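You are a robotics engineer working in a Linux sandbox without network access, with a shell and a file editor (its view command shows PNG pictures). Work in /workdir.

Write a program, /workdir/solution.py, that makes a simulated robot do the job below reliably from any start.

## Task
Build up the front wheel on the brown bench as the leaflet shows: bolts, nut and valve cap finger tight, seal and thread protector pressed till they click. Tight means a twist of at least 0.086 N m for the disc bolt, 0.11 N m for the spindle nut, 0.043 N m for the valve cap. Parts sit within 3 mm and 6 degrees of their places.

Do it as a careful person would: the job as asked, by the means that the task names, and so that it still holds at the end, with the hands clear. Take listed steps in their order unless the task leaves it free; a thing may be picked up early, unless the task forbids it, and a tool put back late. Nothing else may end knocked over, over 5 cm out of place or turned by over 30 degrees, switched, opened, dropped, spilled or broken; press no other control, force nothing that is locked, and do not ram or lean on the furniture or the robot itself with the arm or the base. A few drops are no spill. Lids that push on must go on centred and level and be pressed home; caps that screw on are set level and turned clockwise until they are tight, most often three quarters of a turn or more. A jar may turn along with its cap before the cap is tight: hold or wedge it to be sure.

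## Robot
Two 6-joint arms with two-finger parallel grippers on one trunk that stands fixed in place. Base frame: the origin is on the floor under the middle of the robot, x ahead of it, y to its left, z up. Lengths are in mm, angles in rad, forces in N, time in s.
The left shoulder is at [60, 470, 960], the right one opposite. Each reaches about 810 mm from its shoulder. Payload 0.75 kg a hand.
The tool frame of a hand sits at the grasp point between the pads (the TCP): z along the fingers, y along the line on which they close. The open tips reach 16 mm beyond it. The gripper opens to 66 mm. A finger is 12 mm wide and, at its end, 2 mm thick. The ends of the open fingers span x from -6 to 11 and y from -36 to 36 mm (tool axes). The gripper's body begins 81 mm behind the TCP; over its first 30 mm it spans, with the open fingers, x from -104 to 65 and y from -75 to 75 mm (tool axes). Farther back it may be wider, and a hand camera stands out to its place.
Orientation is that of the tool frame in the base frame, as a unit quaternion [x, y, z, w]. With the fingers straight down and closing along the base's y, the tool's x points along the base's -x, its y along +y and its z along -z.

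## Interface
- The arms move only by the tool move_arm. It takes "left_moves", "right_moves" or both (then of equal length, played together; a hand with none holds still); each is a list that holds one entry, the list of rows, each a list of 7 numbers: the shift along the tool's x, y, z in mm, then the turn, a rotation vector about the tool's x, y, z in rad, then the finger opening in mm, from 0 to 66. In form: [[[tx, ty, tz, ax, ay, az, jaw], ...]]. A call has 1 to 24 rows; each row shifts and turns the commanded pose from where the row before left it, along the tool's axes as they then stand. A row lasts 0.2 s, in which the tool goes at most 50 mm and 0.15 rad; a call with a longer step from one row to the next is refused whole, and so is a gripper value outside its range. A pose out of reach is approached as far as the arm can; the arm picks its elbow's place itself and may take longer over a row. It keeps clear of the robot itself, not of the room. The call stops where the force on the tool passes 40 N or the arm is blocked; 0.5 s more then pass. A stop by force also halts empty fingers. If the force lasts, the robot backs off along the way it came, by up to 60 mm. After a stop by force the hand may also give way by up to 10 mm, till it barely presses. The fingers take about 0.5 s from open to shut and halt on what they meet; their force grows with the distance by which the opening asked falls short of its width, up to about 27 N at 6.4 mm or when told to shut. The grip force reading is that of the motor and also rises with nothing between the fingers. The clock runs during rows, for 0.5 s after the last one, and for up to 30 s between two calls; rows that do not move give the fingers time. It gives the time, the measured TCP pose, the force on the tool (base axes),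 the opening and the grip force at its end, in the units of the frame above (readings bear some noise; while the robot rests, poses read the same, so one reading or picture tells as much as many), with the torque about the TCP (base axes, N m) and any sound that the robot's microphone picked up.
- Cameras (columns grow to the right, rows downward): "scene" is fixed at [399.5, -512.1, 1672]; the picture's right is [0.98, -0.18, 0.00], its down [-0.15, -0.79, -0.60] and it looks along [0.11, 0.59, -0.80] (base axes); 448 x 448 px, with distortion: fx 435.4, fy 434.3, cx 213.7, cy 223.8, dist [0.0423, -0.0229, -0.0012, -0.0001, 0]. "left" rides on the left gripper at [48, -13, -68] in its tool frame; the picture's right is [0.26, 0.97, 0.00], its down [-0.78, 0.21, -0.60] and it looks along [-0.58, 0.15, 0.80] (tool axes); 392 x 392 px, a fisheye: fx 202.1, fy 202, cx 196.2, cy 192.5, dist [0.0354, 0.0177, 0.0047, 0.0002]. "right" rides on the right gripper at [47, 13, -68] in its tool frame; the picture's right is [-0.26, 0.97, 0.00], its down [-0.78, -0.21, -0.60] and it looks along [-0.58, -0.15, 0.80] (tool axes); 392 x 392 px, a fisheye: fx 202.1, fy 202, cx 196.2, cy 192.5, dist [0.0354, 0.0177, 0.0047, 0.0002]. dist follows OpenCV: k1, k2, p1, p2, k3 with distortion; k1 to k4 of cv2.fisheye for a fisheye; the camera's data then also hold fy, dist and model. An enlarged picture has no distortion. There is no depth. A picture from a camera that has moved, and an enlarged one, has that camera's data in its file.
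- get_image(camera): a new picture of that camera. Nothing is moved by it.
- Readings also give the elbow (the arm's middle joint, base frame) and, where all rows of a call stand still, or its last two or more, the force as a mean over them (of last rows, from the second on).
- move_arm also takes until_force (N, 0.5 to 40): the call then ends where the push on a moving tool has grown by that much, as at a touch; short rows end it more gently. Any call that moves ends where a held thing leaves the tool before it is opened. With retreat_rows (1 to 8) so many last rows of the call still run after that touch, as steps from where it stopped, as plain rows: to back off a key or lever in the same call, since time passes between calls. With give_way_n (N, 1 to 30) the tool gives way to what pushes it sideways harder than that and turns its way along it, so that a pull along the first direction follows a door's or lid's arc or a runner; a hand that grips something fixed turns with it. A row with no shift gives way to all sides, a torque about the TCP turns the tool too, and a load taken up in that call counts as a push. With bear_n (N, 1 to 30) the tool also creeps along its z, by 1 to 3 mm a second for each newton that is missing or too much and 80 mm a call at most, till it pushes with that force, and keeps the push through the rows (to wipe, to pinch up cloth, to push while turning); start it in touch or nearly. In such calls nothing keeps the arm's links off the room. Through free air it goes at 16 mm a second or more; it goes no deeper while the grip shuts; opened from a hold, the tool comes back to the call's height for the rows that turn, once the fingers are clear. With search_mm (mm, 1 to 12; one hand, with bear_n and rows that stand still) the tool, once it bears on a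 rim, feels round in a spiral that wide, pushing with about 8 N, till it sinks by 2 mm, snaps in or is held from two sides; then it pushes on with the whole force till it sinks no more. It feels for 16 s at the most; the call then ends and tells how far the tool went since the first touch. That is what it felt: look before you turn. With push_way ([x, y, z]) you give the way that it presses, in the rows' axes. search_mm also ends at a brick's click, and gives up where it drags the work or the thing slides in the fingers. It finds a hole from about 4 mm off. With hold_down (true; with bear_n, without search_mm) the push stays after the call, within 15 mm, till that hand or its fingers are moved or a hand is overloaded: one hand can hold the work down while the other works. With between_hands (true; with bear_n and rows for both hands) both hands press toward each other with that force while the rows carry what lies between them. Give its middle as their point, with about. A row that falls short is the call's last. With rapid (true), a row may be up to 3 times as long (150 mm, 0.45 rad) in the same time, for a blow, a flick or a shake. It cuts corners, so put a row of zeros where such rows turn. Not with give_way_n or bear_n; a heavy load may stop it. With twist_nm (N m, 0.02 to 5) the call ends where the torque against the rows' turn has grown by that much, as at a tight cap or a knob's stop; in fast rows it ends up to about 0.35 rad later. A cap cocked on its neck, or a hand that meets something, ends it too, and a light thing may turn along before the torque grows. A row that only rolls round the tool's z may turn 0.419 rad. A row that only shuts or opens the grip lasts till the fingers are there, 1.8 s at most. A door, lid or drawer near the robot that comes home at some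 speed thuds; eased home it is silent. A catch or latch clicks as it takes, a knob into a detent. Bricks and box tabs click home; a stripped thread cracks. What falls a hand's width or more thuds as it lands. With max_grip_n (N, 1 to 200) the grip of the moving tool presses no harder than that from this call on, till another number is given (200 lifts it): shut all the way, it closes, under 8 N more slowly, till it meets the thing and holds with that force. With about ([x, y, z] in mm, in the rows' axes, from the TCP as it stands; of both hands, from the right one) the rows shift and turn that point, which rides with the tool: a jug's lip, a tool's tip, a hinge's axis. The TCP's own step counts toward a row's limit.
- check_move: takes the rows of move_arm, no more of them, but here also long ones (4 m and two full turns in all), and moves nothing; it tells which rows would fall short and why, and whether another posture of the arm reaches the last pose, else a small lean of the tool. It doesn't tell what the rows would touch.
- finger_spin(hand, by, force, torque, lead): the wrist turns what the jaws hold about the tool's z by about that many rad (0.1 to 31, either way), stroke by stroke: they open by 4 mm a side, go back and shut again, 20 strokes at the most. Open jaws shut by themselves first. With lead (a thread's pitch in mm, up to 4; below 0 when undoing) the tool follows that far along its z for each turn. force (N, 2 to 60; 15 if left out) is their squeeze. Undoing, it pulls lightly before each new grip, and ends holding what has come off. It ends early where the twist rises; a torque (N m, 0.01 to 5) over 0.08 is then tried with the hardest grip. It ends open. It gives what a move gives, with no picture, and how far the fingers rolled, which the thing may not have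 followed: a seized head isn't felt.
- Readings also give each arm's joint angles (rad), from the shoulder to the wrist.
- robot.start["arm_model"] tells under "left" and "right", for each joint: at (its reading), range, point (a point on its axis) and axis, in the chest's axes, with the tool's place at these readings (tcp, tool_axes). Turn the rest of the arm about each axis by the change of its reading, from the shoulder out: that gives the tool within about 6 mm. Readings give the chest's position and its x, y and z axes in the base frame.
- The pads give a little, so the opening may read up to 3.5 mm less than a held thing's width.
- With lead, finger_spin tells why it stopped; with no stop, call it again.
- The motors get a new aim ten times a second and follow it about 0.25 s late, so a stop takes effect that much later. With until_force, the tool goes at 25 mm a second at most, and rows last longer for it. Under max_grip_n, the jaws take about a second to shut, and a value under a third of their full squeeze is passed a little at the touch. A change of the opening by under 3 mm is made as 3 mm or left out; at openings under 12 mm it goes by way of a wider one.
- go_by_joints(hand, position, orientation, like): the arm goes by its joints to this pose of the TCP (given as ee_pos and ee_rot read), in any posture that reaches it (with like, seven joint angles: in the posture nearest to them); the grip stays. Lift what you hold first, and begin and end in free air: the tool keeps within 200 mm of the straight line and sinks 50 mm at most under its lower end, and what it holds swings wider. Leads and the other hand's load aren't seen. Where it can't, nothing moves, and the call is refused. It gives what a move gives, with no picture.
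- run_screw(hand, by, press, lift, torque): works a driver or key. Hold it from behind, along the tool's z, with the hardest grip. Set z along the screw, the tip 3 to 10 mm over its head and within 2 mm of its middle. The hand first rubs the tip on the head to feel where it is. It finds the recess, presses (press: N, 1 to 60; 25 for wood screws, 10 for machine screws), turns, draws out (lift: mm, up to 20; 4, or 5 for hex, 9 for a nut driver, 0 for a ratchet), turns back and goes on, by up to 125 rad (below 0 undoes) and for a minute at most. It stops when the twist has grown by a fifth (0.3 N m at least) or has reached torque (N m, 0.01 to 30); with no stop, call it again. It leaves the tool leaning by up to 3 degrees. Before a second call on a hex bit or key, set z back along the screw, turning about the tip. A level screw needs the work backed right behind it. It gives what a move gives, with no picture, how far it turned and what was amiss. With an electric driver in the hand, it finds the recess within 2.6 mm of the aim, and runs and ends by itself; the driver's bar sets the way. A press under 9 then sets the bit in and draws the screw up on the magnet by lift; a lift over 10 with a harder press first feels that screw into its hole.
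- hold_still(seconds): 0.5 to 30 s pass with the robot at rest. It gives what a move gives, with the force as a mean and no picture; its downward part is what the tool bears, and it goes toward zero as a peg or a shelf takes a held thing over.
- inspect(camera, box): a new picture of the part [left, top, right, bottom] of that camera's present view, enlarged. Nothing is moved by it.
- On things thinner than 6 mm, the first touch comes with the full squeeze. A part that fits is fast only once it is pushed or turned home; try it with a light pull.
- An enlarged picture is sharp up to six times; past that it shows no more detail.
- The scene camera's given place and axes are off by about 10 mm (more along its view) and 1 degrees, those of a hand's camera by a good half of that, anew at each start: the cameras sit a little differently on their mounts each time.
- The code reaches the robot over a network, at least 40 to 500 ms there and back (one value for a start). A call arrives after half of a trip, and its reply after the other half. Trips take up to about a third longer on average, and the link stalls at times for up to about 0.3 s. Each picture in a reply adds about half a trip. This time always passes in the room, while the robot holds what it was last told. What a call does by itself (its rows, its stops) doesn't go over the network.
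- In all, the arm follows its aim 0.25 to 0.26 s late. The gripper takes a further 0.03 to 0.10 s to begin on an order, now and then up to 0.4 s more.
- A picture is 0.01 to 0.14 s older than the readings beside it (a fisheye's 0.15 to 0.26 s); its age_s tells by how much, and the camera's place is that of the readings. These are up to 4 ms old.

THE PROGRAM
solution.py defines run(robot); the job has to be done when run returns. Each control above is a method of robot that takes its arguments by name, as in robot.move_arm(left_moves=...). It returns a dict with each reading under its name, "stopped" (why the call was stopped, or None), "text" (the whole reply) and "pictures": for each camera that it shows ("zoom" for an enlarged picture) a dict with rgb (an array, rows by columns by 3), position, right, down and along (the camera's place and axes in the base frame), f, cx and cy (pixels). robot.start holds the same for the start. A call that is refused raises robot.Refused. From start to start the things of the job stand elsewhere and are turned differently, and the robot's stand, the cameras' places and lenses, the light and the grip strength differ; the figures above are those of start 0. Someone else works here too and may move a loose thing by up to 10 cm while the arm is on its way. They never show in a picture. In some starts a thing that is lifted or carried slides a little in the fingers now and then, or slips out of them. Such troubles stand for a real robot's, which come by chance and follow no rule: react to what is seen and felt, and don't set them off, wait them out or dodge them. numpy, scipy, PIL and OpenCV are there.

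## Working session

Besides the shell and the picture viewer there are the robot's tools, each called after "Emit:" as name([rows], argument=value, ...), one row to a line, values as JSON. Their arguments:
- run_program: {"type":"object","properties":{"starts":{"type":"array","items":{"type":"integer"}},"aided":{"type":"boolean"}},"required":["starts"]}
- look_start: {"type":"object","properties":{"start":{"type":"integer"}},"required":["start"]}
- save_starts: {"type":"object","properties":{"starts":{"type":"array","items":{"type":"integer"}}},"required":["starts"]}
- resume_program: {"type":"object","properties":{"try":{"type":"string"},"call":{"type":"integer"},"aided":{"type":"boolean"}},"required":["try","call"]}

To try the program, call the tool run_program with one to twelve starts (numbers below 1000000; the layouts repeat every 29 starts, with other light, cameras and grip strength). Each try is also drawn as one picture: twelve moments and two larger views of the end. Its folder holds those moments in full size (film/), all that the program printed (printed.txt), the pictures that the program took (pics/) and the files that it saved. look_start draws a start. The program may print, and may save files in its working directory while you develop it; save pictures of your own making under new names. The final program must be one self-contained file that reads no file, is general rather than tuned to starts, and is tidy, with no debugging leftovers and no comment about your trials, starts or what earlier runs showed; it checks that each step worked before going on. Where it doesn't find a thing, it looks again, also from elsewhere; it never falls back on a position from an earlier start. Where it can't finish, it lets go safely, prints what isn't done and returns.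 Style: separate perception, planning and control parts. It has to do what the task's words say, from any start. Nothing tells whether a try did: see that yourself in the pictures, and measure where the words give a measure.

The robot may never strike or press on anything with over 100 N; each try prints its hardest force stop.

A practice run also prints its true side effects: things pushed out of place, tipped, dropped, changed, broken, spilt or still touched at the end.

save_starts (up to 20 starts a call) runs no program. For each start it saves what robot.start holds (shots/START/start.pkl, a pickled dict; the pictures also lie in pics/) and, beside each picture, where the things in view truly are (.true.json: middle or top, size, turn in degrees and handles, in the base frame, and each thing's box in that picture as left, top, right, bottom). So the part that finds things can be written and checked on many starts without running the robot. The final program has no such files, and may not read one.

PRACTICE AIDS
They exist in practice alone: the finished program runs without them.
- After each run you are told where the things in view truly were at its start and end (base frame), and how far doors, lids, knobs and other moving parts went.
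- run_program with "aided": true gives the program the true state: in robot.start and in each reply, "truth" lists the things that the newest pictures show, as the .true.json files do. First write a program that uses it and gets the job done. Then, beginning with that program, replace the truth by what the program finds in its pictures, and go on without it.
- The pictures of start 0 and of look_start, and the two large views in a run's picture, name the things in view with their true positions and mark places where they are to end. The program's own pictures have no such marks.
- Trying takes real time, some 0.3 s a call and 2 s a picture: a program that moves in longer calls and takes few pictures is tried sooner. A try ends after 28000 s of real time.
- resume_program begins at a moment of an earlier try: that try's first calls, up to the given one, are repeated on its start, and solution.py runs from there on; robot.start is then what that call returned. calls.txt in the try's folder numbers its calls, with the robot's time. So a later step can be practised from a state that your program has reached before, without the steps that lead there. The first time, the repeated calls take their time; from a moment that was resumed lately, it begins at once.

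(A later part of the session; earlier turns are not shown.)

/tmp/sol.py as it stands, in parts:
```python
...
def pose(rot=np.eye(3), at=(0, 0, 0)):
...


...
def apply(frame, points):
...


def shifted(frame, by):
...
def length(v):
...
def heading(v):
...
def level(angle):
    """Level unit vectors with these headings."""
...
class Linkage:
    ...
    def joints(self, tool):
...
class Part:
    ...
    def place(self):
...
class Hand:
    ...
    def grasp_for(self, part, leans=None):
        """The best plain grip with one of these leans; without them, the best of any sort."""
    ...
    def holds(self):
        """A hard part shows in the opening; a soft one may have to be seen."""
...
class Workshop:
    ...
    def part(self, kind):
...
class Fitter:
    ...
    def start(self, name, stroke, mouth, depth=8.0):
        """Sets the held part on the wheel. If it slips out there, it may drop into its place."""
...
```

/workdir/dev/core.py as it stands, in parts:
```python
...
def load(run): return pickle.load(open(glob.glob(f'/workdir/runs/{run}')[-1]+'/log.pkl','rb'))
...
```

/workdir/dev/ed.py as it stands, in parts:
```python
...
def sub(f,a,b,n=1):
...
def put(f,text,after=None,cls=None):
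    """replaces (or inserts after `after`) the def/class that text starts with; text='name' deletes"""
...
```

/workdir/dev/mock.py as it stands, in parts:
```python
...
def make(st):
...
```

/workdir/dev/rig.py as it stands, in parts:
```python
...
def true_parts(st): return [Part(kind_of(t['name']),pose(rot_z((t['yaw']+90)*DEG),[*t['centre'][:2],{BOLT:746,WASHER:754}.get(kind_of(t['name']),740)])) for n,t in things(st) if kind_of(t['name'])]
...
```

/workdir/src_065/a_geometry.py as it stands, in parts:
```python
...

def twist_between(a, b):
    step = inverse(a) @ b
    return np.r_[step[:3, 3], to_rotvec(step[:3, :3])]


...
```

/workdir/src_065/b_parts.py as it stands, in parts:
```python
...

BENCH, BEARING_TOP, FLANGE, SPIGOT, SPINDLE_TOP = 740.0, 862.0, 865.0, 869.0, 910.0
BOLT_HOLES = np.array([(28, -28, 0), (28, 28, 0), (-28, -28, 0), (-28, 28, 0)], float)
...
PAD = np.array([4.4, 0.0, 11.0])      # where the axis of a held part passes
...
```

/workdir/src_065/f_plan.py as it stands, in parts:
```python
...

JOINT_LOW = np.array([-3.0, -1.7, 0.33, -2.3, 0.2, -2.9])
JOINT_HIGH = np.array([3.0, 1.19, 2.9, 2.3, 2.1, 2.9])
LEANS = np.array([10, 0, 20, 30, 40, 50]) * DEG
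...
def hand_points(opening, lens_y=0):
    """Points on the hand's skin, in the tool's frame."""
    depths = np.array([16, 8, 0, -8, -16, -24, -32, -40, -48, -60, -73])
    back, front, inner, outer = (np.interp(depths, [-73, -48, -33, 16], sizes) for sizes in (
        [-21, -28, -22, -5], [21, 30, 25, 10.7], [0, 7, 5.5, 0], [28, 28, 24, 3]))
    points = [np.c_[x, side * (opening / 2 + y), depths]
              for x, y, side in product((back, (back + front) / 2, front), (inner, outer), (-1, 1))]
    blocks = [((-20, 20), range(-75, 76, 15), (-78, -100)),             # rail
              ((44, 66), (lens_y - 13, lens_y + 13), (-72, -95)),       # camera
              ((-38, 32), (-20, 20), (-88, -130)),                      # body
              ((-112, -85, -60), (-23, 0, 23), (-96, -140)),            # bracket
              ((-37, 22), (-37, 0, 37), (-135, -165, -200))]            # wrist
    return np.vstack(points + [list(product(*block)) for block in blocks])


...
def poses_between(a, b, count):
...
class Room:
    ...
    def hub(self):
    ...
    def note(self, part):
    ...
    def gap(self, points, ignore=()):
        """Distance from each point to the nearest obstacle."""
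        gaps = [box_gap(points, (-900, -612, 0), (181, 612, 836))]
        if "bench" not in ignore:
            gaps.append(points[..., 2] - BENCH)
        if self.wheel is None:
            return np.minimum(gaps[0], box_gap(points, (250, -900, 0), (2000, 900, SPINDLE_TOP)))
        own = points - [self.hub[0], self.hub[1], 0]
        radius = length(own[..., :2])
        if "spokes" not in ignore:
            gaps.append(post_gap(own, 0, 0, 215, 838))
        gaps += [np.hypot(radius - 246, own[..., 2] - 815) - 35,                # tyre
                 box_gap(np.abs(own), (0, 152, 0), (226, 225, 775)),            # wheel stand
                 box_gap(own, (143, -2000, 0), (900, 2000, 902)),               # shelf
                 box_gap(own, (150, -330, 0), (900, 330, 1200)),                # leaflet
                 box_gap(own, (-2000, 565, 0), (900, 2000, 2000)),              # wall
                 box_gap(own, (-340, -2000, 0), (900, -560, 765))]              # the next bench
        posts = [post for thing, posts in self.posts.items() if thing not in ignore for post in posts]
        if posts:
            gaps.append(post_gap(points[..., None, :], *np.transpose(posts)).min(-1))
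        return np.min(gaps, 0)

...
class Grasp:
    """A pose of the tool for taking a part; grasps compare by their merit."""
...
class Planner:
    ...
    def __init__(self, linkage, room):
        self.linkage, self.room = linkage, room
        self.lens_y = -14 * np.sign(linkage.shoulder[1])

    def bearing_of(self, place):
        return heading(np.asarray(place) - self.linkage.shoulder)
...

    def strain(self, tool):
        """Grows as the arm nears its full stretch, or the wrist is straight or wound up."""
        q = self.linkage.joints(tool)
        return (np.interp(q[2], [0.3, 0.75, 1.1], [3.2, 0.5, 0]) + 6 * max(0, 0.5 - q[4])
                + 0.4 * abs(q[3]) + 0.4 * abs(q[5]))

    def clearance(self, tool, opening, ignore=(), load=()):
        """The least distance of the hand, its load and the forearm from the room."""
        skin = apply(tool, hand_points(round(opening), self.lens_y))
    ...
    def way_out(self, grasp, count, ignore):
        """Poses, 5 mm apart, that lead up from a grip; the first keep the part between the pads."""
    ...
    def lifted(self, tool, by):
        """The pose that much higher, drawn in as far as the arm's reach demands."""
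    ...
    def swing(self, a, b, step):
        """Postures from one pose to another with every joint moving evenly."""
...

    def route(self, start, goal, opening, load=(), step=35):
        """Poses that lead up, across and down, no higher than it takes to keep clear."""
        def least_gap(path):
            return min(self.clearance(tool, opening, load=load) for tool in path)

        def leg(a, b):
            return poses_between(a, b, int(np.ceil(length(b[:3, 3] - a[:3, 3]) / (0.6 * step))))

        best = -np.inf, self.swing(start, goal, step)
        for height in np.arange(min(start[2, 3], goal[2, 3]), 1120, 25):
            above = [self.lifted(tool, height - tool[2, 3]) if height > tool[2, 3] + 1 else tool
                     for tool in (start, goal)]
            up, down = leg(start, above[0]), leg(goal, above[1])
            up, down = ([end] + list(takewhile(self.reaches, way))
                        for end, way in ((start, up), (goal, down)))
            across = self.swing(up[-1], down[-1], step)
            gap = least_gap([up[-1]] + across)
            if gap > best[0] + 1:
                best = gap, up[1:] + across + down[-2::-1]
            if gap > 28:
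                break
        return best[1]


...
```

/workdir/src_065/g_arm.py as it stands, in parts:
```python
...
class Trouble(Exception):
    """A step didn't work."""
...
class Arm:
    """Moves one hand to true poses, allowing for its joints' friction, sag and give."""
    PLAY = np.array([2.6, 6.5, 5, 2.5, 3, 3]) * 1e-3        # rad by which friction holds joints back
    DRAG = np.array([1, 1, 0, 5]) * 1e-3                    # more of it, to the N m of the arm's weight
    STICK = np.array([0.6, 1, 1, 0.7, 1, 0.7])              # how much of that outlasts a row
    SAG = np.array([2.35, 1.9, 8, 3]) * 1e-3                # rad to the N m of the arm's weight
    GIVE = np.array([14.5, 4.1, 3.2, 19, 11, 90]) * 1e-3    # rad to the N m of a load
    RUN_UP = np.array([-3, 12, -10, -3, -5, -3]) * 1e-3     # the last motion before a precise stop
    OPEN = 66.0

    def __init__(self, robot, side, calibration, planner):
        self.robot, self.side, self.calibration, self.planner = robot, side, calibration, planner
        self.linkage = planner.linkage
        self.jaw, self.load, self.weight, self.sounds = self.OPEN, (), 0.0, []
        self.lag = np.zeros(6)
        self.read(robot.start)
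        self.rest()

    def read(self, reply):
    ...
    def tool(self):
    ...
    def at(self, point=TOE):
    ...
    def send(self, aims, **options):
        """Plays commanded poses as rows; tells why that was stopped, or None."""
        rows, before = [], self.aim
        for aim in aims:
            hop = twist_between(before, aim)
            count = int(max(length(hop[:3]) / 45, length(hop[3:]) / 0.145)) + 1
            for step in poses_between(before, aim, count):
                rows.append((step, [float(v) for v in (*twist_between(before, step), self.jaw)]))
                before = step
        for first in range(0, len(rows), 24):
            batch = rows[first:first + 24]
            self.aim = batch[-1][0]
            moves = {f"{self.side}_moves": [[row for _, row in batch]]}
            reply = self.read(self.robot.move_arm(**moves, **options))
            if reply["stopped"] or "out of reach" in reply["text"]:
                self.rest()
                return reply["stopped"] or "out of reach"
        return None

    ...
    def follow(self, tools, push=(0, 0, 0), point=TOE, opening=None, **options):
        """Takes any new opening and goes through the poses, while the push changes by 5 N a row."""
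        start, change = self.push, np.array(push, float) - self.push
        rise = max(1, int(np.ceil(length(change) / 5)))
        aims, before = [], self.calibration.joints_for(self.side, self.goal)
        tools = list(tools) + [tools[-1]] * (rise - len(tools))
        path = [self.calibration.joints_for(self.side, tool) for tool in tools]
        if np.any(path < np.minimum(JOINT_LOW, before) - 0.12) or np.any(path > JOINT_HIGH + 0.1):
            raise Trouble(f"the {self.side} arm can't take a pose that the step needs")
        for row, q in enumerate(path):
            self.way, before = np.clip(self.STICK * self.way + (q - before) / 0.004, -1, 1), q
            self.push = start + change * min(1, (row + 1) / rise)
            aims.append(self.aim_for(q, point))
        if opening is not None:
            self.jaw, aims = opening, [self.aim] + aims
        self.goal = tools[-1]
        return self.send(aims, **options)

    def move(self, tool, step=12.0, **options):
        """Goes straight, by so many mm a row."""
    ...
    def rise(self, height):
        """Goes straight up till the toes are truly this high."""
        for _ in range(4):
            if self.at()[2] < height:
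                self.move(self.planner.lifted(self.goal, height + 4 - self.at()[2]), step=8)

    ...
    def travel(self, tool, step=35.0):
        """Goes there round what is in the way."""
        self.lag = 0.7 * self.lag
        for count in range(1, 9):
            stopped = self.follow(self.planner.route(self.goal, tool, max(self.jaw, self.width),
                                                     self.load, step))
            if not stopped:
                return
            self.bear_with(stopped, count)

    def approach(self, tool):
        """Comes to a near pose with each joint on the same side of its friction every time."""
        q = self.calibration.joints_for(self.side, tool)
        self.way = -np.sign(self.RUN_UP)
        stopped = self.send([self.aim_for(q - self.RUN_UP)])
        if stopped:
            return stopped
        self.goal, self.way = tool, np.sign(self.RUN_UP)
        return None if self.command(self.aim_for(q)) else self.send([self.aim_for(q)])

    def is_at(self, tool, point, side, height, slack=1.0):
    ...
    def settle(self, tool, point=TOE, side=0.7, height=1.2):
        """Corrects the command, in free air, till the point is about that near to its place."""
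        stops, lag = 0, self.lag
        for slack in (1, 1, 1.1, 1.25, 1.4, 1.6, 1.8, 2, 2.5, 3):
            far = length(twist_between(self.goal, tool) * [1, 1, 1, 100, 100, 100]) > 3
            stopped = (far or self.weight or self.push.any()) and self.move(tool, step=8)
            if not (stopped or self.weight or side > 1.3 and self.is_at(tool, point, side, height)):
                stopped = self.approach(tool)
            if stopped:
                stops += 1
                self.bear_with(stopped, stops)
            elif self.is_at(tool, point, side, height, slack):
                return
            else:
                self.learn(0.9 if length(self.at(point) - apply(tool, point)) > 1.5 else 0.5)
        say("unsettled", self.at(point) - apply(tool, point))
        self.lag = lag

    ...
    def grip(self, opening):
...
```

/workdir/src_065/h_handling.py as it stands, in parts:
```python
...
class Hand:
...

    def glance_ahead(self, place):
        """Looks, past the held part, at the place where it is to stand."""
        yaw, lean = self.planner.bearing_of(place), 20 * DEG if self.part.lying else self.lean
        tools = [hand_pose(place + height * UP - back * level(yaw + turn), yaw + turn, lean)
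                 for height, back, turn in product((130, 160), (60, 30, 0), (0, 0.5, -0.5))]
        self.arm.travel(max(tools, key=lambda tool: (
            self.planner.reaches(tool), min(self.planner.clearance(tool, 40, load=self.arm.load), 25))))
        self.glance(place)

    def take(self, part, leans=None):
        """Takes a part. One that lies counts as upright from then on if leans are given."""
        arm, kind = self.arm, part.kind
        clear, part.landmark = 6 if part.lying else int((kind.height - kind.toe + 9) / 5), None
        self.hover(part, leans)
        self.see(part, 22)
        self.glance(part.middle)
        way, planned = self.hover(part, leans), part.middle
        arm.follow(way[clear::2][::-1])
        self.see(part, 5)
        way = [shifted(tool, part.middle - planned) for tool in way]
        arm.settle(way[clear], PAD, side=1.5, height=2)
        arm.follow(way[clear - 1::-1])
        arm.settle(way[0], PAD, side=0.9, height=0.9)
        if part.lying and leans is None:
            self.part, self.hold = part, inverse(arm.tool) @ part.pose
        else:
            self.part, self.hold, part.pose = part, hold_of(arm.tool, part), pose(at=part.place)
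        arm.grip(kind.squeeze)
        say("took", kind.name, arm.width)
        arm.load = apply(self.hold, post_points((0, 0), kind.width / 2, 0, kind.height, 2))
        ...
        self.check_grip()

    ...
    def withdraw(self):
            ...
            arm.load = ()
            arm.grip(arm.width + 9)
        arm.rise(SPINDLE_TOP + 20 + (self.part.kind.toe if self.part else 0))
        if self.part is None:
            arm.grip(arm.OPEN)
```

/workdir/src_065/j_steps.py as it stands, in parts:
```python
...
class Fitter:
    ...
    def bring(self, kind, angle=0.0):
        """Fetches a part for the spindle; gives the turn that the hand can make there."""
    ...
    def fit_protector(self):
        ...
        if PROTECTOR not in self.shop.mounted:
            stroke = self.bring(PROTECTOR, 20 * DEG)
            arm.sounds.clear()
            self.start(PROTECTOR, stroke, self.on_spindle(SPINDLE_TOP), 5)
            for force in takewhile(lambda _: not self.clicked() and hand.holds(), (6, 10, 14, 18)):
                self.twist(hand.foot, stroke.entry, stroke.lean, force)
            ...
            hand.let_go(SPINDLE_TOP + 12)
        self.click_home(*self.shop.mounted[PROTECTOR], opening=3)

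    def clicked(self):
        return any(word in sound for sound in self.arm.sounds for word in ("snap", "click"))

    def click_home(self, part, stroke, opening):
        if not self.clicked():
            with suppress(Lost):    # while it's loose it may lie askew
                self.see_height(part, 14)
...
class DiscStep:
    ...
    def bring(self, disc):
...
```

```bash
cd /workdir/dev; cat mock.py | head -70; cat ed.py; python3 - <<EOF
from rig import *
np.set_printoptions(precision=2,suppress=True)
s=pickle.load(open('/workdir/shots/0/start.pkl','rb'))
print(s['arm_model']['left']['range'])
for e in load('065_start117'):
    if 1660<=e['n']<=1668 and 'tool' in e and e['kind']=='move': print(e['n'],e['where'][-22:],e['h'][0],apply(e['tool'],TOE).round(),e['q'],(e['r']['stopped'] or '')[:40])
EOF
grep -A6 "^\[16[56]" ../runs/065_start117/said.txt | cut -c1-150 | tail -12
```

```text
# whole program against a perfect arm and eye
from rig import *
import types
out=[]
def _say(*a,loud=False):
    if a[0] in('TROUBLE','relay'): out.append('['+' '.join(str(round(x,1) if isinstance(x,float) else x) for x in a)+']')
core.say=_say
class A(Arm):
    def __init__(s,side,cal,pl):
        s.side,s.calibration,s.planner,s.linkage=side,cal,pl,pl.linkage;s.jaw,s.load,s.weight,s.sounds,s.lag,s.width=66,(),0.,[],np.zeros(6),66
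        s.joints=s.linkage.joints(hand_pose(s.linkage.shoulder+[290,0,40],0,.17));s.force=s.torque=np.zeros(3);s.rest()
    def aim_for(s,q,point=None): return s.linkage.tool(q)
    def send(s,aims,**o):
        s.aim=aims[-1];s.joints=s.linkage.joints(s.aim);s.sounds.append('snap')
        p=s.hand.part;s.width=max(s.jaw,(p.kind.width if not p.kind.squeeze else 31) if p else 25 if s.jaw==0 else 0)
    def travel(s,tool,step=35.):
        path=s.planner.route(s.goal,tool,max(s.jaw,s.width),s.load,step)
        g=min(s.planner.clearance(t,s.width,('bench','hub','valve',*[k for k in s.planner.room.posts if not isinstance(k,str)],'disc')) for t in path)
        if g<5: out.append(f'<gap {g:.0f}>')
        s.follow(path)
    def command(s,aim): s.aim=aim;s.joints=s.linkage.joints(aim);return True
    def wait(s,t=0): pass
class E:
    def look(s,*a): pass
    def check_part(s,part,*a,**k): return True
    def find_parts(s,*a): return []
    def check_held(s,k,hold): return hold
    def check_height(s,part,low,high): part.pose=pose(at=[*part.place[:2],SEATS[part.kind]]);return True
    def check_disc(s,g,r): return g[0]
    def find_disc_on_hub(s,w): return w@pose(at=3.5*UP)
_take,_put,_lay=Hand.take,Hand.put,Hand.lay
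def take(s,p,l=None): _take(s,p,l);out.append(f'{s.arm.side[0].upper()}{s.lean/DEG:.0f}')
Hand.take=take;Hand.put=lambda s,*a:(_put(s,*a),out.append('>'));Hand.lay=lambda s,*a:(_lay(s,*a),out.append('_'))
Workshop.watch_wheel=lambda s:s.use(s.left);Fitter.screw=lambda s,p,st:s.arm.rise(920)
LIE={10:(467,-252,4),16:(461,-211,-44),17:(416,-213,-142),25:(351,-120,27)}
def make(st):
    room,hub,parts=true_room(st);w=Workshop.__new__(Workshop);w.room=room;room.posts={};room.note_wheel(room.wheel);w.parts=parts;w.lost=set();w.mounted={}
    w.calibration=Calibration(LINK);w.hands=[]
    for s in LINK: a=A(s,w.calibration,Planner(LINK[s],room));a.hand=Hand(a,E());w.hands.append(a.hand)
    w.left,w.right=w.hands
    t=[t for n,t in things(st) if t['name'].endswith('brake disc')][0];w.disc=pose(rot_z(wrap(t['yaw']*DEG,np.pi/2)),[*t['centre'][:2],DISC_REST])
    if st in LIE:
        x,y,yaw=LIE[st];min(parts,key=lambda p:length(p.place[:2]-(x,y))).pose=lying_pose(BOLT,(x,y),(yaw-90)*DEG)
    w.note_parts();return w
if __name__=='__main__':
  for st in map(int,sys.argv[1:]):
    w=make(st);out.clear();t0=time.process_time()
    for n,f in leaflet(w)[2:]:
        out.append(' '+n.split()[-1][:3]+':')
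        try: f()
        except Trouble as e: out.append('!!'+str(e));break
    print(st,''.join(out),round(time.process_time()-t0),flush=True)
import re
def sub(f,a,b,n=1):
    f='/workdir/src/'+f if '/' not in f else f
    s=open(f).read(); assert a in s,(f,a); open(f,'w').write(s.replace(a,b,n))
def put(f,text,after=None,cls=None):
    """replaces (or inserts after `after`) the def/class that text starts with; text='name' deletes"""
    f='/workdir/src/'+f;s=open(f).read();text=text.strip('\n')
    m=re.match(r'( *)(?:def|class) (\w+)',text);name=m.group(2) if m else text
    o=s.index('class '+cls) if cls else 0
    def span(name):
        m=re.compile(r'^( *)(?:def|class) '+name+r'\b',re.M).search(s,o)
        if not m: return None
        e=re.compile(r'\n+(?= {0,%d}[^ \n)])|\n*\Z'%len(m.group(1))).search(s,m.end());return m.start(),e.start(),e.end()
    sp=span(name)
    if not m: s=s[:sp[0]].rstrip('\n')+s[sp[1]:]
    elif sp: s=s[:sp[0]]+text+s[sp[1]:]
    else: sp=span(after);s=s[:sp[1]]+('\n\n' if m.group(1) else '\n\n\n')+text+s[sp[1]:]
    open(f,'w').write(s)
[[-3.05433, 3.05433], [-1.81514, 1.22173], [0.0, 0.0], [0.03491, 3.10669], [-3.05433, 3.05433], [-1.8326, 2.19911], [-3.05433, 3.05433]]
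1660 etch/fetch/take/settle l [237. -90. 779.] [-1.29  1.16  0.53  0.02  1.48  1.83] 
1661 etch/fetch/take/settle l [236. -97. 780.] [-1.29  1.16  0.52  0.02  1.47  1.83] 
1662 _bolt/fetch/fetch/take l [234. -96. 764.] [-1.3   1.18  0.54  0.01  1.43  1.83] 
1663 etch/fetch/take/settle l [238. -94. 770.] [-1.29  1.18  0.52  0.02  1.47  1.83] 
1664 etch/fetch/take/settle l [236. -97. 765.] [-1.3   1.19  0.5   0.02  1.46  1.83] 
1665 etch/fetch/take/settle l [236. -92. 769.] [-1.29  1.16  0.55  0.02  1.45  1.82] 
1666 etch/fetch/take/settle l [236. -97. 764.] [-1.29  1.18  0.53  0.01  1.43  1.83] 
1667 /fetch/fetch/take/grip l [235. -98. 765.] [-1.29  1.18  0.53  0.01  1.43  1.83] 
1668 ds/withdraw/relax/move l [ 236. -101.  771.] [-1.29  1.19  0.49  0.01  1.46  1.83] 
[1667 2734s] took disc bolt 10.70
[1667 2734s] TROUBLE the left arm can't take a pose that the step needs @follow<take<fetch<fetch
[1679 2756s] hold disc bolt 10.70 [-0.59 -0.18 -0.16  0.38 -0.19  0.15]
[1683 2762s] put disc bolt [ 0.26 -2.22  0.79]
[1688 2770s] wheel [0.79 0.13 0.  ] 0.01 0.86
[1691 2773s] wheel [0.85 0.29 0.  ] 0.02 0.87
[1720 2824s] took disc bolt 10.70
[1721 2827s] fetched disc bolt 5.25
```

```bash
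cd /workdir/dev; python3 - <<'EOF'
from ed import *
sub('f_plan.py',"((-37, 22), (-37, 0, 37), (-135, -165, -200))]            # wrist","((-45, 30), (-44, 0, 44), (-135, -165, -200))]            # wrist")
put('f_plan.py','''
    def climb(self, tool, by, step):
        """Poses from this one to one that much higher, drawn in and turned as the arm demands."""
        end = shifted(tool, by * UP)
        wrist = self.linkage.wrist(end)
        excess = length(wrist[:2]) - np.sqrt(max(595 ** 2 - wrist[2] ** 2, 0))
        end = shifted(end, -max(excess, 0) * level(heading(wrist)))
        count = int(length((end - tool)[:3, 3]) / step) + 1 if by > 1 else 0
        path = np.unwrap(list(map(self.linkage.joints, [tool] + poses_between(tool, end, count))),
                         axis=0)
        return [tool] + [self.linkage.tool(q) for q in np.clip(path[1:], JOINT_LOW, JOINT_HIGH)]
''',after='lifted',cls='Planner')
put('f_plan.py','lifted',cls='Planner')
put('f_plan.py','''
    def route(self, start, goal, opening, load=(), step=35):
        """Poses that lead up, across and down, no higher than it takes to keep clear, or None."""
        best = -6, None
        for height in np.arange(min(start[2, 3], goal[2, 3], 1119), 1120, 25):
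            up, down = (self.climb(end, height - end[2, 3], 0.6 * step) for end in (start, goal))
            across = self.swing(up[-1], down[-1], step)
            gap = min(self.clearance(tool, opening, load=load) for tool in up[-1:] + across)
            if gap > best[0] + 1:
                best = gap, up[1:] + across + down[-2::-1]
            if gap > 28:
                break
        return best[1]
''',cls='Planner')
sub('g_arm.py',"self.move(self.planner.lifted(self.goal, height + 4 - self.at()[2]), step=8)","self.follow(self.planner.climb(self.goal, height + 4 - self.at()[2], 8)[1:])")
sub('g_arm.py','''            stopped = self.follow(self.planner.route(self.goal, tool, max(self.jaw, self.width),
                                                     self.load, step))
''','''            route = self.planner.route(self.goal, tool, max(self.jaw, self.width), self.load, step)
            if route is None:
                raise Trouble(f"the {self.side} arm has no free way")
            stopped = self.follow(route)
''')
EOF
grep -n "lifted(" ../src/*.py
cat > mc.py <<'EOF'
# random cramped places: grasp, way out, route
from mock import *
rng=np.random.default_rng(int(sys.argv[1]));t0=time.time();np.set_printoptions(precision=2,suppress=True)
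cases=[(5,PROTECTOR,(349,409)),(7,CAP,(327,115))] if sys.argv[1]=='0' else []
while len(cases)<int(sys.argv[2]):
    st=rng.choice([1,5,6,7,8,19,21,22,23,25,26,12,13,4,0,3]);hub=np.array(HUBS[st]);k=[CAP,PROTECTOR,NUT,COLLAR][rng.integers(4)]
    p=[p for p in true_parts(st) if p.kind is k]
    if not p: continue
    X=p[0].place[:2]+rng.uniform(30,100)*level(rng.uniform(0,6.28))[:2];d=X-hub
    if 245<length(d)<300 and d[0]>-300 and not(abs(d[0])<245 and 135<abs(d[1])<245): cases.append((st,k,X))
for st,k,X in cases:
    w=make(st);p=w.part(k);p.pose=pose(at=[*X,740.]);w.room.note(p);o=''
    for h in w.hands:
        g=h.grasp_for(p);pl=h.planner
        if g.merit<-2: o+=f' | {h.arm.side[0]} {g.merit:.0f}';continue
        way=pl.way_out(g,16,(p,));r=pl.route(h.arm.goal,way[-1],g.opening)
        c=lambda T:min(pl.clearance(t,g.opening,('bench',p)) for t in T)
        o+=f' | {h.arm.side[0]} m{g.merit:.1f} g{c(way[:1]):.0f} w{c(way):.0f} z{way[-1][2,3]:.0f} r{c(r) if r else -99:.0f} {pl.linkage.joints(g.tool)[2:]}'
    print(st,k.name[-3:],np.round(X),'r%d'%length(X-w.room.hub[:2]),o,flush=True)
print(time.time()-t0)
EOF
(python3 mc.py 0 14 > /tmp/a.txt 2>&1 &  python3 mc.py 1 14 > /tmp/b.txt 2>&1; wait); cat /tmp/a.txt /tmp/b.txt
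```

```text
5 tor [349 409] r286  | l m6.8 g10 w7 z839 r15 [ 2.67 -2.26  0.53  2.89] | r -inf
7 cap [327 115] r255  | l m0.7 g0 w-1 z812 r10 [ 1.62  1.    1.22 -2.41] | r m0.7 g0 w-1 z815 r5 [ 1.25 -1.39  0.67  1.96]
4 nut [545.  27.] r275  | l -23 | r m7.4 g10 w6 z833 r14 [ 0.95  0.76  0.47 -1.03]
12 nut [319. 124.] r291  | l m36.2 g15 w8 z836 r15 [ 2.02  1.26  0.69 -2.3 ] | r m7.5 g10 w7 z838 r15 [ 1.08 -0.83  0.67  1.34]
5 tor [333. 326.] r275  | l m6.5 g10 w6 z833 r11 [ 2.61  2.    0.82 -2.9 ] | r -inf
8 cap [326. 131.] r249  | l -3 | r -3
26 tor [342. 356.] r247  | l -12 | r -inf
5 cap [351. 163.] r279  | l m35.5 g15 w8 z835 r14 [ 1.88  1.13  1.01 -2.48] | r m32.5 g12 w7 z834 r14 [ 0.89 -1.01  0.59  1.39]
13 nut [389.   3.] r250  | l -3 | r -4
1 nut [304.  57.] r279  | l m7.3 g10 w7 z829 r14 [ 1.44  0.77  1.16 -2.2 ] | r m6.9 g9 w6 z827 r13 [ 1.54 -1.19  0.51  1.81]
13 cap [328.  78.] r281  | l m5.5 g6 w6 z839 r15 [ 1.65  0.85  0.92 -2.1 ] | r m5.6 g6 w6 z837 r14 [ 1.1  -0.73  0.87  1.5 ]
19 cap [368. 191.] r253  | l m0.3 g-1 w-1 z813 r14 [ 2.03  1.42  1.   -2.67] | r -4
12 nut [332. 112.] r280  | l m27.7 g8 w7 z830 r10 [ 1.97  1.44  0.83 -2.49] | r m7.5 g10 w7 z830 r14 [ 1.1  -0.97  0.73  1.56]
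7 cap [285. 115.] r293  | l m30.8 g7 w7 z842 r15 [ 1.74  0.63  0.97 -2.23] | r m6.4 g9 w7 z842 r14 [ 1.24 -0.27  0.5   0.94]
29.117722749710083
21 nut [296. 135.] r296  | l m29.0 g7 w6 z839 r15 [ 1.5   0.54  1.34 -2.52] | r m27.0 g7 w6 z839 r15 [ 1.26 -0.45  0.28  0.58]
19 cap [360. 109.] r298  | l m28.8 g9 w8 z840 r16 [ 1.93  1.47  0.8  -2.44] | r m26.6 g6 w6 z841 r16 [ 0.91 -1.03  0.91  1.69]
8 cap [265. 176.] r294  | l m3.1 g2 w2 z843 r14 [ 2.12  0.48  0.61 -1.7 ] | r -4
1 nut [266. 113.] r296  | l m4.4 g3 w3 z841 r15 [ 1.91  0.38  0.66 -1.69] | r m1.8 g1 w1 z840 r14 [ 0.79 -0.23  1.08  1.15]
6 cap [256. 218.] r299  | l m0.1 g-1 w-1 z842 r19 [ 2.28  0.28  0.48 -1.29] | r -10
12 lar [352. 183.] r252  | l -3 | r -12
22 nut [327. 122.] r252  | l m-1.3 g-2 w-3 z809 r6 [ 1.7   1.05  1.17 -2.46] | r m-1.3 g-2 w-3 z805 r0 [ 1.15 -1.3   0.73  1.87]
13 cap [343.  57.] r272  | l m5.3 g5 w5 z834 r14 [ 1.52  0.92  1.01 -2.12] | r m5.4 g5 w5 z834 r14 [ 1.33 -1.01  0.73  1.74]
5 cap [348. 168.] r280  | l m34.9 g15 w7 z834 r15 [ 1.9   1.14  1.   -2.49] | r m32.5 g12 w7 z835 r14 [ 0.87 -0.99  0.6   1.37]
23 nut [445. -35.] r286  | l -13 | r m7.4 g11 w7 z835 r14 [ 1.54  1.24  0.52 -1.79]
23 lar [495. -35.] r271  | l -24 | r m7.2 g10 w6 z837 r15 [ 1.47  1.64  0.65 -2.18]
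21 nut [267. 240.] r290  | l m0.6 g0 w0 z839 r14 [ 2.37  0.65  0.42 -1.75] | r -inf
6 cap [273. 208.] r282  | l m-1.1 g-1 w-4 z833 r1 [ 1.88  0.73  1.22 -2.24] | r -7
19 nut [368. 152.] r268  | l m4.8 g5 w5 z826 r14 [ 1.93  1.38  0.96 -2.55] | r m4.5 g4 w4 z828 r13 [ 0.81 -0.97  0.69  1.34]
31.718624114990234
```

```bash
cd /workdir/dev; python3 - <<'EOF'
from ed import *
sub('f_plan.py',"0.2, -2.9])","0.2, -2.85])");sub('f_plan.py',"2.1, 2.9])","2.1, 2.85])")
sub('g_arm.py',"before) - 0.12) or np.any(path > JOINT_HIGH + 0.1)","before) - 0.17) or np.any(path > JOINT_HIGH + 0.17)")
sub('f_plan.py',"""        self.lens_y = -14 * np.sign(linkage.shoulder[1])
""","""        self.lens_y = -14 * np.sign(linkage.shoulder[1])
        self.blocked = []       # poses that the arm was kept from taking
""")
put('f_plan.py','''
    def strain(self, tool):
        """Grows near the arm's full stretch, a straight or wound-up wrist, and blocked poses."""
        q = self.linkage.joints(tool)
        return (np.interp(q[2], [0.3, 0.75, 1.1], [3.2, 0.5, 0]) + 6 * max(0, 0.5 - q[4])
                + 0.4 * abs(q[3]) + 0.4 * abs(q[5])
                + sum(max(0, 6 - distance_between(tool, other) / 6) for other in self.blocked))
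''',cls='Planner')
sub('g_arm.py',"far = length(twist_between(self.goal, tool) * [1, 1, 1, 100, 100, 100]) > 3","far = distance_between(self.goal, tool) > 3")
put('a_geometry.py','''
def distance_between(a, b):
    """How far two poses are apart, with a turn counted as at the end of a finger's length."""
    return length(twist_between(a, b) * [1, 1, 1, 100, 100, 100])
''',after='twist_between')
sub('g_arm.py',"""            if stopped:
                stops += 1
""","""            if stopped == self.SHORT and self.is_at(tool, point, 1, 1, 4):
                return
            if stopped:
                stops += 1
""")
sub('g_arm.py','''if reply["stopped"] or "out of reach" in reply["text"]:''','''if reply["stopped"] or self.SHORT in reply["text"]:''')
sub('g_arm.py','''return reply["stopped"] or "out of reach"''','''return reply["stopped"] or self.SHORT''')
sub('g_arm.py','''    OPEN = 66.0
''','''    OPEN = 66.0
    SHORT = "out of reach"
''')
sub('h_handling.py',"""        arm.settle(way[clear], PAD, side=1.5, height=2)
        arm.follow(way[clear - 1::-1])
        arm.settle(way[0], PAD, side=0.9, height=0.9)
""","""        self.reach_in(way[clear::-1])
""")
put('h_handling.py','''
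    def reach_in(self, way):
        """Goes through these poses, precisely at both ends; a way that is blocked is noted."""
        try:
            self.arm.settle(way[0], PAD, side=1.5, height=2)
            self.arm.follow(way[1:])
            self.arm.settle(way[-1], PAD, side=0.9, height=0.9)
        except Trouble:
            self.planner.blocked.append(way[-1])
            raise
''',after='glance_ahead',cls='Hand')
sub('h_handling.py',"""            arm.grip(arm.width + 9)
        arm.rise(""","""            arm.grip(arm.width + 9)
        if arm.at()[2] < TYRE:
            arm.follow(self.planner.way_out(Grasp(0, arm.goal, arm.width), 16, self.room.posts))
        arm.rise(""")
sub('b_parts.py',"BENCH, BEARING_TOP, FLANGE, SPIGOT, SPINDLE_TOP = 740.0, 862.0,","BENCH, TYRE, BEARING_TOP, FLANGE, SPIGOT, SPINDLE_TOP = 740.0, 815.0, 862.0,")
sub('f_plan.py',"own[..., 2] - 815) - 35,                # tyre","own[..., 2] - TYRE) - 35,               # tyre")
EOF
grep -h "push \|>>.*protector\|tamp" ../runs/065_start116/said.txt | tail -42 | cut -c1-140 | head -24; for r in ../runs/06[45]*; do echo "$(basename $r | cut -c10-) $(grep -h '\] push ' $r/said.txt | sed 's/.*push //; s/\] \[.*\]/]/' | tr -s ' ' | tr '\n' '|')"; done
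```

```text
[421 576s] tamp 12 [-2.03 -0.53 -7.22] 871.08 [-11.1   7.   12.3]
[422 580s] tamp 12 [ -0.45  -1.89 -12.69] 865.61 [-9.6  1.6 12.8]
[423 582s] tamp 12 [ -1.02   0.66 -12.76] 865.54 [10.2 -3.5  7.4]
[431 592s] tamp 12 [ 2.73  0.73 -1.23] 864.31 [-7.6  4.  13.8]
[432 596s] tamp 12 [ 0.53  0.58 -3.7 ] 861.83 [-8.1  1.3 13.7]
[438 605s] tamp 12 [ 0.78  0.02 -0.29] 861.54 [-7.2  5.5 14.3]
[534 743s] >> carry_out/fit_seal/click_home/tamp/twist None snap
[534 743s] tamp 12 [-1.39 -1.11 -1.49] 869.34 [-9.2  5.6 13.9]
[2632 4556s] push 6 [ -0.3    0.43 903.9 ] [ 25.4 -10.1   2.2] 17.90
[2633 4557s] push 10 [ -0.95   0.47 903.07] [ 6.3 -2.8  2.3] 17.90
[2634 4559s] push 14 [ -0.66   0.86 901.93] [13.6 -6.1  9.8] 17.90
[2635 4560s] push 18 [ -0.45   0.69 900.38] [14.1 -6.7 17.4] 17.90
[2649 4579s] tamp 12 [-1.1  -1.54 -1.38] 916.01 [-5.7  3.1 14.2]
[2650 4581s] tamp 12 [-2.19 -6.83 -3.02] 914.37 [-10.5   1.9  11.7]
[2651 4582s] >> fit_protector/click_home/tamp/relax/move None snap
[2653 4585s] >> /fit_protector/click_home/tamp/rise/move None pop
104 6 [ 0.23 -0.1 901.91] 17.90|10 [ 0.7 -0.09 900.44] 17.90|14 [ 0.87 -0.09 899.46] 17.90|
106 6 [ -0.24 0.47 901.26] 17.90|10 [ 0.24 0.27 899.95] 17.90|14 [ 0.14 0.56 898.85] 17.90|
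108 6 [ -0.3 -0.03 901.56] 18.00|10 [ -0.16 -0.04 900.46] 18.00|14 [ -0.06 -0.04 900.46] 18.00|18 [ -0.16 -0.04 900.36] 18.00|
109 6 [ 0.09 -0.11 900. ] 18.10|10 [ 0.11 0.02 899.9 ] 18.10|14 [ 0.11 0.12 899.9 ] 18.10|18 [ 0.35 0.15 898.89] 18.10|
111 6 [ 0.14 0.24 906.54] 18.00|10 [ -0.03 0.39 906.1 ] 18.00|14 [ 0.09 0.36 902.82] 18.00|18 [ 0.28 0.76 899.53] 18.00|
115 
87 
90 6 [ -0.09 0.75 900.55] 17.90|10 [ 0.44 0.21 900.19] 17.90|14 [ 0.45 0.28 899.09] 17.90|
93 6 [ 0.11 0.6 901.92] 18.00|10 [ -0.38 0.89 899.52] 18.00|
96 6 [ -0.23 0.15 900.55] 17.80|10 [ 0.72 0.17 899.97] 17.80|14 [ 1.26 0.12 899.88] 17.80|18 [ 0.89 0.03 898.93] 17.80|
97 
99 6 [ 0.05 0.24 903.08] 17.70|10 [ 0.05 0.43 899.45] 17.70|14 [ 0.99 0.43 898.37] 17.70|
116 6 [ -0.3 0.43 903.9 ] 17.90|10 [ -0.95 0.47 903.07] 17.90|14 [ -0.66 0.86 901.93] 17.90|18 [ -0.45 0.69 900.38] 17.90|
117 6 [ -0.11 0.35 900.99] 18.10|10 [ 0.72 -0.27 899.5 ] 18.10|
118 6 [ -0.16 0.43 903.84] 17.60|10 [ 0.05 0.37 899.96] 17.60|14 [ 0.75 0.36 898.49] 17.60|
120 
121 
123 
124 6 [ -0.66 -0.22 897.98] 17.70|10 [ 0.04 -0.51 896.65] 17.70|
126 6 [ -0.03 0.21 900.94] 17.80|10 [ -0.09 0.22 901.07] 17.80|14 [ 0.05 0.1 900.58] 17.80|18 [ -0.07 0.03 900.37] 17.80|
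127 6 [ -1.06 0.51 902.4 ] 17.90|10 [ -0.54 0.32 898.92] 17.90|
141 
142 6 [ 0.15 0.27 905.17] 17.90|10 [ -0.47 0.34 901.38] 17.90|14 [ -0.2 0.62 900.3 ] 17.90|18 [ 0.45 0.32 899.3 ] 17.90|
144 6 [ -0.19 -0.37 901.46] 17.60|10 [ -0.21 -0.23 900.48] 17.60|14 [ -0.1 -0.27 900.18] 17.60|18 [ -0. -0.38 899.29] 17.60|
```

```bash
cd /workdir/dev; for r in ../runs/06[245]*; do sed -n '/\] push 18/,/cp 14/p' $r/said.txt | grep -v "TROUBLE\|lying\|wheel" | head -8 | sed 's/^\[[0-9]* [0-9]*s\] //; s/>> .*\/\([a-z]*\) None/\1/; s/height thread protector/h/' | tr -s ' ' | cut -c1-70 | tr '\n' '|' | sed "s/^/$(basename $r | cut -c10-) /; s/\$/\n/"; done; python3 mv.py 065_start116 2645 2654
```

```text
45 push 18 [ 0.81 0.36 899.19] [-1.1 0.9 24.3] 17.80|h 899.91 [ -0.2 0.79 900.42] -0.01 0.86 1.00 [(900.0, -36.0)]|cp 14|
54 push 18 [ -0.3 0.09 899.82] [-5.8 4.3 19.5] 18.00|h 901.34 [ 0.05 0.1 901.39] -0.00 0.87 1.00 [(901.0, -35.0)]|tamp 12 [ 0.06 -0.28 -2.83] 914.51 [-1.6 1.4 16.4]|twist snap|tamp 12 [ 0.08 0.34 -3.89] 913.45 [-13.2 4.5 11.6]|h 899.89 [ -0.13 -0.26 899.96] -0.01 0.87 1.00 [(900.0, -29.0)]|cp 14|
108 push 18 [ -0.16 -0.04 900.36] [ 3.1 -0.2 15.4] 18.00|h 900.88 [ -0.2 -0.07 901.12] -0.00 0.87 1.00 [(901.0, -135.0)]|tamp 12 [ 0.81 -0.05 -2.23] 914.65 [-0.4 -0.6 13.8]|tamp 12 [ 0.96 -0.22 -2.46] 914.41 [-0.7 0.9 12.4]|tamp 12 [ 0.25 -0.1 -2.28] 914.60 [ 8.6 -3.3 13.2]|tamp 12 [-0.89 -1.67 0.87] 915.47 [ 0.4 -0.1 9.2]|tamp 12 [-1.11 -1.29 0.65] 915.24 [15.1 -6.6 14.7]|tamp 12 [-1.2 -1.29 0.61] 915.21 [ 6.5 -2.3 12.3]|
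109 push 18 [ 0.35 0.15 898.89] [ 1.5 -0.8 12.9] 18.10|h 899.99 [ 0.52 -0.2 899.35] -0.00 0.83 1.00 [(900.0, -163.0)]|cp 14|
111 push 18 [ 0.28 0.76 899.53] [18. -6.6 23.1] 18.00|h 900.89 [ 0.21 0.43 900.86] -0.00 0.87 1.00 [(901.0, -44.0)]|tamp 12 [ 0.5 -1.12 -2.4 ] 914.49 [-16. 7.1 13. ]|tamp 12 [-1.82 0.02 -2.23] 914.66 [-13.4 4.9 5. ]|tamp 12 [-0.22 -0.87 -2.78] 914.11 [-1. -1.7 14.2]|tamp 12 [ 0.32 -1.46 0.29] 914.40 [-9.8 4.1 13.5]|tamp 12 [-1.62 -0.31 0.52] 914.64 [-15.2 4.6 5.1]|tamp 12 [ 0.04 -1.14 0.38] 914.50 [ 8. -3.2 13. ]|
96 push 18 [ 0.89 0.03 898.93] [ 6. -1.4 24.7] 17.80|h 899.87 [ -0.11 0.2 900.04] -0.00 0.86 1.00 [(900.0, -39.0)]|cp 14|
116 push 18 [ -0.45 0.69 900.38] [14.1 -6.7 17.4] 17.90|h 901.38 [ 0.03 -0.21 901.36] -0.00 0.92 1.00 []|tamp 12 [-1.1 -1.54 -1.38] 916.01 [-5.7 3.1 14.2]|tamp 12 [-2.19 -6.83 -3.02] 914.37 [-10.5 1.9 11.7]|move snap|move pop|h 900.40 [ 0.52 -0.59 900.02] -0.00 0.33 1.00 []|h 905.12 [ 0.02 -0.84 905. ] 0.00 0.32 1.00 []|
126 push 18 [ -0.07 0.03 900.37] [ 21.6 -11. 14.5] 17.80|h 901.46 [ 0.61 0.27 901.23] -0.00 0.94 1.00 []|twist snap|tamp 12 [ 0.27 -0.33 -4.38] 913.09 [-12.1 6.7 11.9]|h 900.04 [ 0.42 0.18 899.88] -0.00 0.94 1.00 []|cp 14|
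142 push 18 [ 0.45 0.32 899.3 ] [ 7. -3. 21.1] 17.90|h 899.83 [ -0.22 0.16 900.15] -0.01 0.87 1.00 []|cp 14|
144 push 18 [ -0. -0.38 899.29] [16.3 -7. 18.5] 17.60|h 900.35 [ 0.11 -0.59 900.11] -0.00 0.84 1.00 []|cp 14|
2645 home/tamp/settle [  1.    0.3 925.1] g [  0.    0.  923.4] y-28 l45 2.2 [-18.   8.  -0.]  
2647 home/tamp/settle [ -0.4  -0.1 923.7] g [  0.    0.  923.4] y-28 l44 2.2 [-19.   8.  -0.]  
2648 /tamp/shift/move [ -0.4  -1.8 916.8] g [  0.    0.  916.4] y-28 l45 2.2 [-8.  3.  5.]  
2649 _home/tamp/twist [ -1.1  -1.5 916. ] g [ -0.    0.  916.8] y-18 l44 2.2 [-6.  3. 14.]  
2650 _home/tamp/twist [ -2.2  -6.8 914.4] g [  0.5   0.8 916.1] y-39 l44 1.9 [-10.   2.  12.]  
2651 /tamp/relax/move [ -4.6 -10.6 911.3] g [ -2.2  -6.8 914.4] y-40 l44 1.9 [ 9. -4.  4.]  snap
2652 e/tamp/rise/move [ -6.5 -10.7 912.2] g [ -2.2  -6.8 931.5] y-40 l43 3.2 [  6.  -5. -22.]  
2653 e/tamp/rise/move [ -3.4  -8.3 952.4] g [ -2.2  -6.8 947.7] y-40 l45 2.2 [ 0.  0. -6.]  pop
2654 ee_height/travel [-39.2  16.9 943.2] g [-39.   17.3 944.1] y-23 l40 65.9 [20. -8. -1.]  
```

```bash
cd /workdir/dev; python3 - <<'EOF'
from ed import *
sub('j_steps.py',"self.bring(PROTECTOR, 20 * DEG)","self.bring(PROTECTOR)")
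sub('j_steps.py',"hand.holds(), (6, 10, 14, 18))","hand.holds(), range(6, 27, 4))")
sub('j_steps.py',"mounted[PROTECTOR], opening=3)","mounted[PROTECTOR], opening=6)")
put('j_steps.py','''
    def clicked(self):
        """Whether the part was heard to go home, and not to pop off since."""
        heard = " ".join(self.arm.sounds).split("pop")[-1]
        return "snap" in heard or "click" in heard
''',cls='Fitter')
EOF
sed -n '/\] plan/,/TROUBLE/p' ../runs/065_start141/said.txt | tr -s ' '| cut -c1-130; python3 mv.py 065_start141 836 853; python3 show.py 065_start141 4 330 745-752 830-863
```

```text
[644 1082s] plan (158, -1, 10, 0, 15, 4, 0.7, 1.09)
[653 1100s] take [-0.88 0.3 0.12]
[660 1119s] over 23.90 [ 0.18 -0.62 1.08] 
[665 1127s] down 23.90 [-2.07 0.28 -5.07]
[671 1136s] disc [ 0.27 3.5 3.78 -4.37 0.87 -0.71]
[699 1173s] spindle [-0.13 -0.3 0. ] 0.82 [ 0.28 -0.86 0.46]
[699 1173s] disc [ 0.7 -0.66 -0. 0.14 -0.01 -0.22]
[725 1207s] spindle [-0.34 -0.27 0. ] 0.81 [ 0.29 -0.93 0.25]
[725 1207s] disc [ 0.79 -0.72 -0. 0.2 -0.01 -0.2 ]
[751 1241s] spindle [-0.37 -0.24 -0. ] 0.78 [ 0.12 -0.83 0.16]
[751 1241s] disc [ 0.59 -0.63 -0. 0.13 -0.02 -0.15]
[752 1244s] cp 5
[755 1246s] wheel [-0.38 -0.25 0. ] -0.03 0.85
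[772 1281s] took short collar 19.80
[779 1301s] hold short collar 19.80 [-0.27 -0.67 -0.8 -0.33 -0.46 -0. ]
[783 1307s] put short collar [ 0.9 -0.42 -0.97]
[800 1333s] took disc bolt 11.00
[804 1340s] hold disc bolt 11.00 [-0.09 -0.23 0.01 -0.21 0.17 0.2 ]
[810 1350s] put disc bolt [ 0.12 1.19 -0.67]
[827 1380s] took disc bolt 11.00
[828 1383s] fetched disc bolt 10.27
[830 1384s] hold disc bolt 11.00 [-0.32 0.08 -0.07 -0.06 -0.41 0.37]
[833 1391s] hold disc bolt 11.00 [-1.48 -0.41 -0.3 0.11 1.45 2.18]
[837 1398s] face 1.73
[843 1405s] try [ 0. -0. -0.] [-0.54 -0.17 -1. ] 2.73
[847 1410s] hold disc bolt 11.00 [-0.58 -0.42 -0.36 0.12 -4.35 -2.31]
[847 1410s] in [-0.53 -0.64 -4.08] 5.81
[851 1418s] stroke 10.00 -11.46 -77.46 None
[855 1425s] height disc bolt 859.86 [ 0.1 -0.46 859.8 ] -28.94 0.25 1.00 []
[858 1429s] missed 3.80 [ 1.12 -4.17 1.74]
[862 1435s] missed 3.40 [ 1.23 -2.67 0.38]
[863 1436s] TROUBLE the disc bolt isn't to be seen in its place @screw<fit_bolt
836 /enter/feel_face [ 21.9 -18.9 887.2] g [ 20.  -18.8 881.5] y-44 l11 11.0 [-18.   9.   4.]  
837 /enter/feel_face [ 25.3 -25.6 892.4] g [ 26.4 -25.1 892.5] y-44 l11 11.0 [-20.  10.  -2.]  
839 art/enter/settle [ 27.3 -25.4 891.7] g [ 26.4 -25.1 891.2] y-44 l11 11.0 [-20.   9.  -2.]  
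841 art/enter/settle [ 26.8 -25.1 890.9] g [ 26.4 -25.1 891.2] y-44 l11 11.0 [-21.  11.  -2.]  
842 read/start/enter [ 24.5 -22.5 886.8] g [ 26.4 -25.1 891.2] y-44 l10 11.0 [ 25. -13.  -1.]  
843 read/start/enter [ 25.9 -25.3 884.5] g [ 26.4 -25.1 884.2] y-44 l11 11.0 [-20.   9.  -1.]  
844 enter/shift/move [ 28.4 -26.7 883.2] g [ 26.4 -25.1 877.2] y-44 l12 11.0 [12. -6. 14.]  
845 read/start/enter [ 26.6 -25.7 881.7] g [ 26.4 -25.1 877.2] y-44 l11 11.0 [18. -9.  4.]  
848 hread/lower/move [ 28.5 -25.9 883.5] g [ 28.1 -26.  878.5] y-44 l7 11.0 [-22.  12.   2.]  
849 read/let_go/grip [ 28.2 -26.  883.5] g [ 28.1 -26.  878.5] y-44 l7 20.9 [-6.  3. -2.]  
850 let_go/rise/move [ 28.  -26.1 914.2] g [ 28.1 -26.  913.9] y-44 l6 20.9 [-24.  12.  -6.]  
851 let_go/rise/move [ 28.  -26.2 918.7] g [ 28.1 -26.  918.7] y-44 l7 20.9 [-4.  2.  0.]  
852 olt/screw/travel [ 24.1 -26.  915. ] g [ 23.4 -26.5 915. ] y-11 l10 20.9 [ 3. -1.  5.]  
853 screw/gauge/move [ 23.4 -26.2 880.4] g [ 23.4 -26.5 879.8] y-11 l10 20.9 [ 4. -1.  6.]  
```

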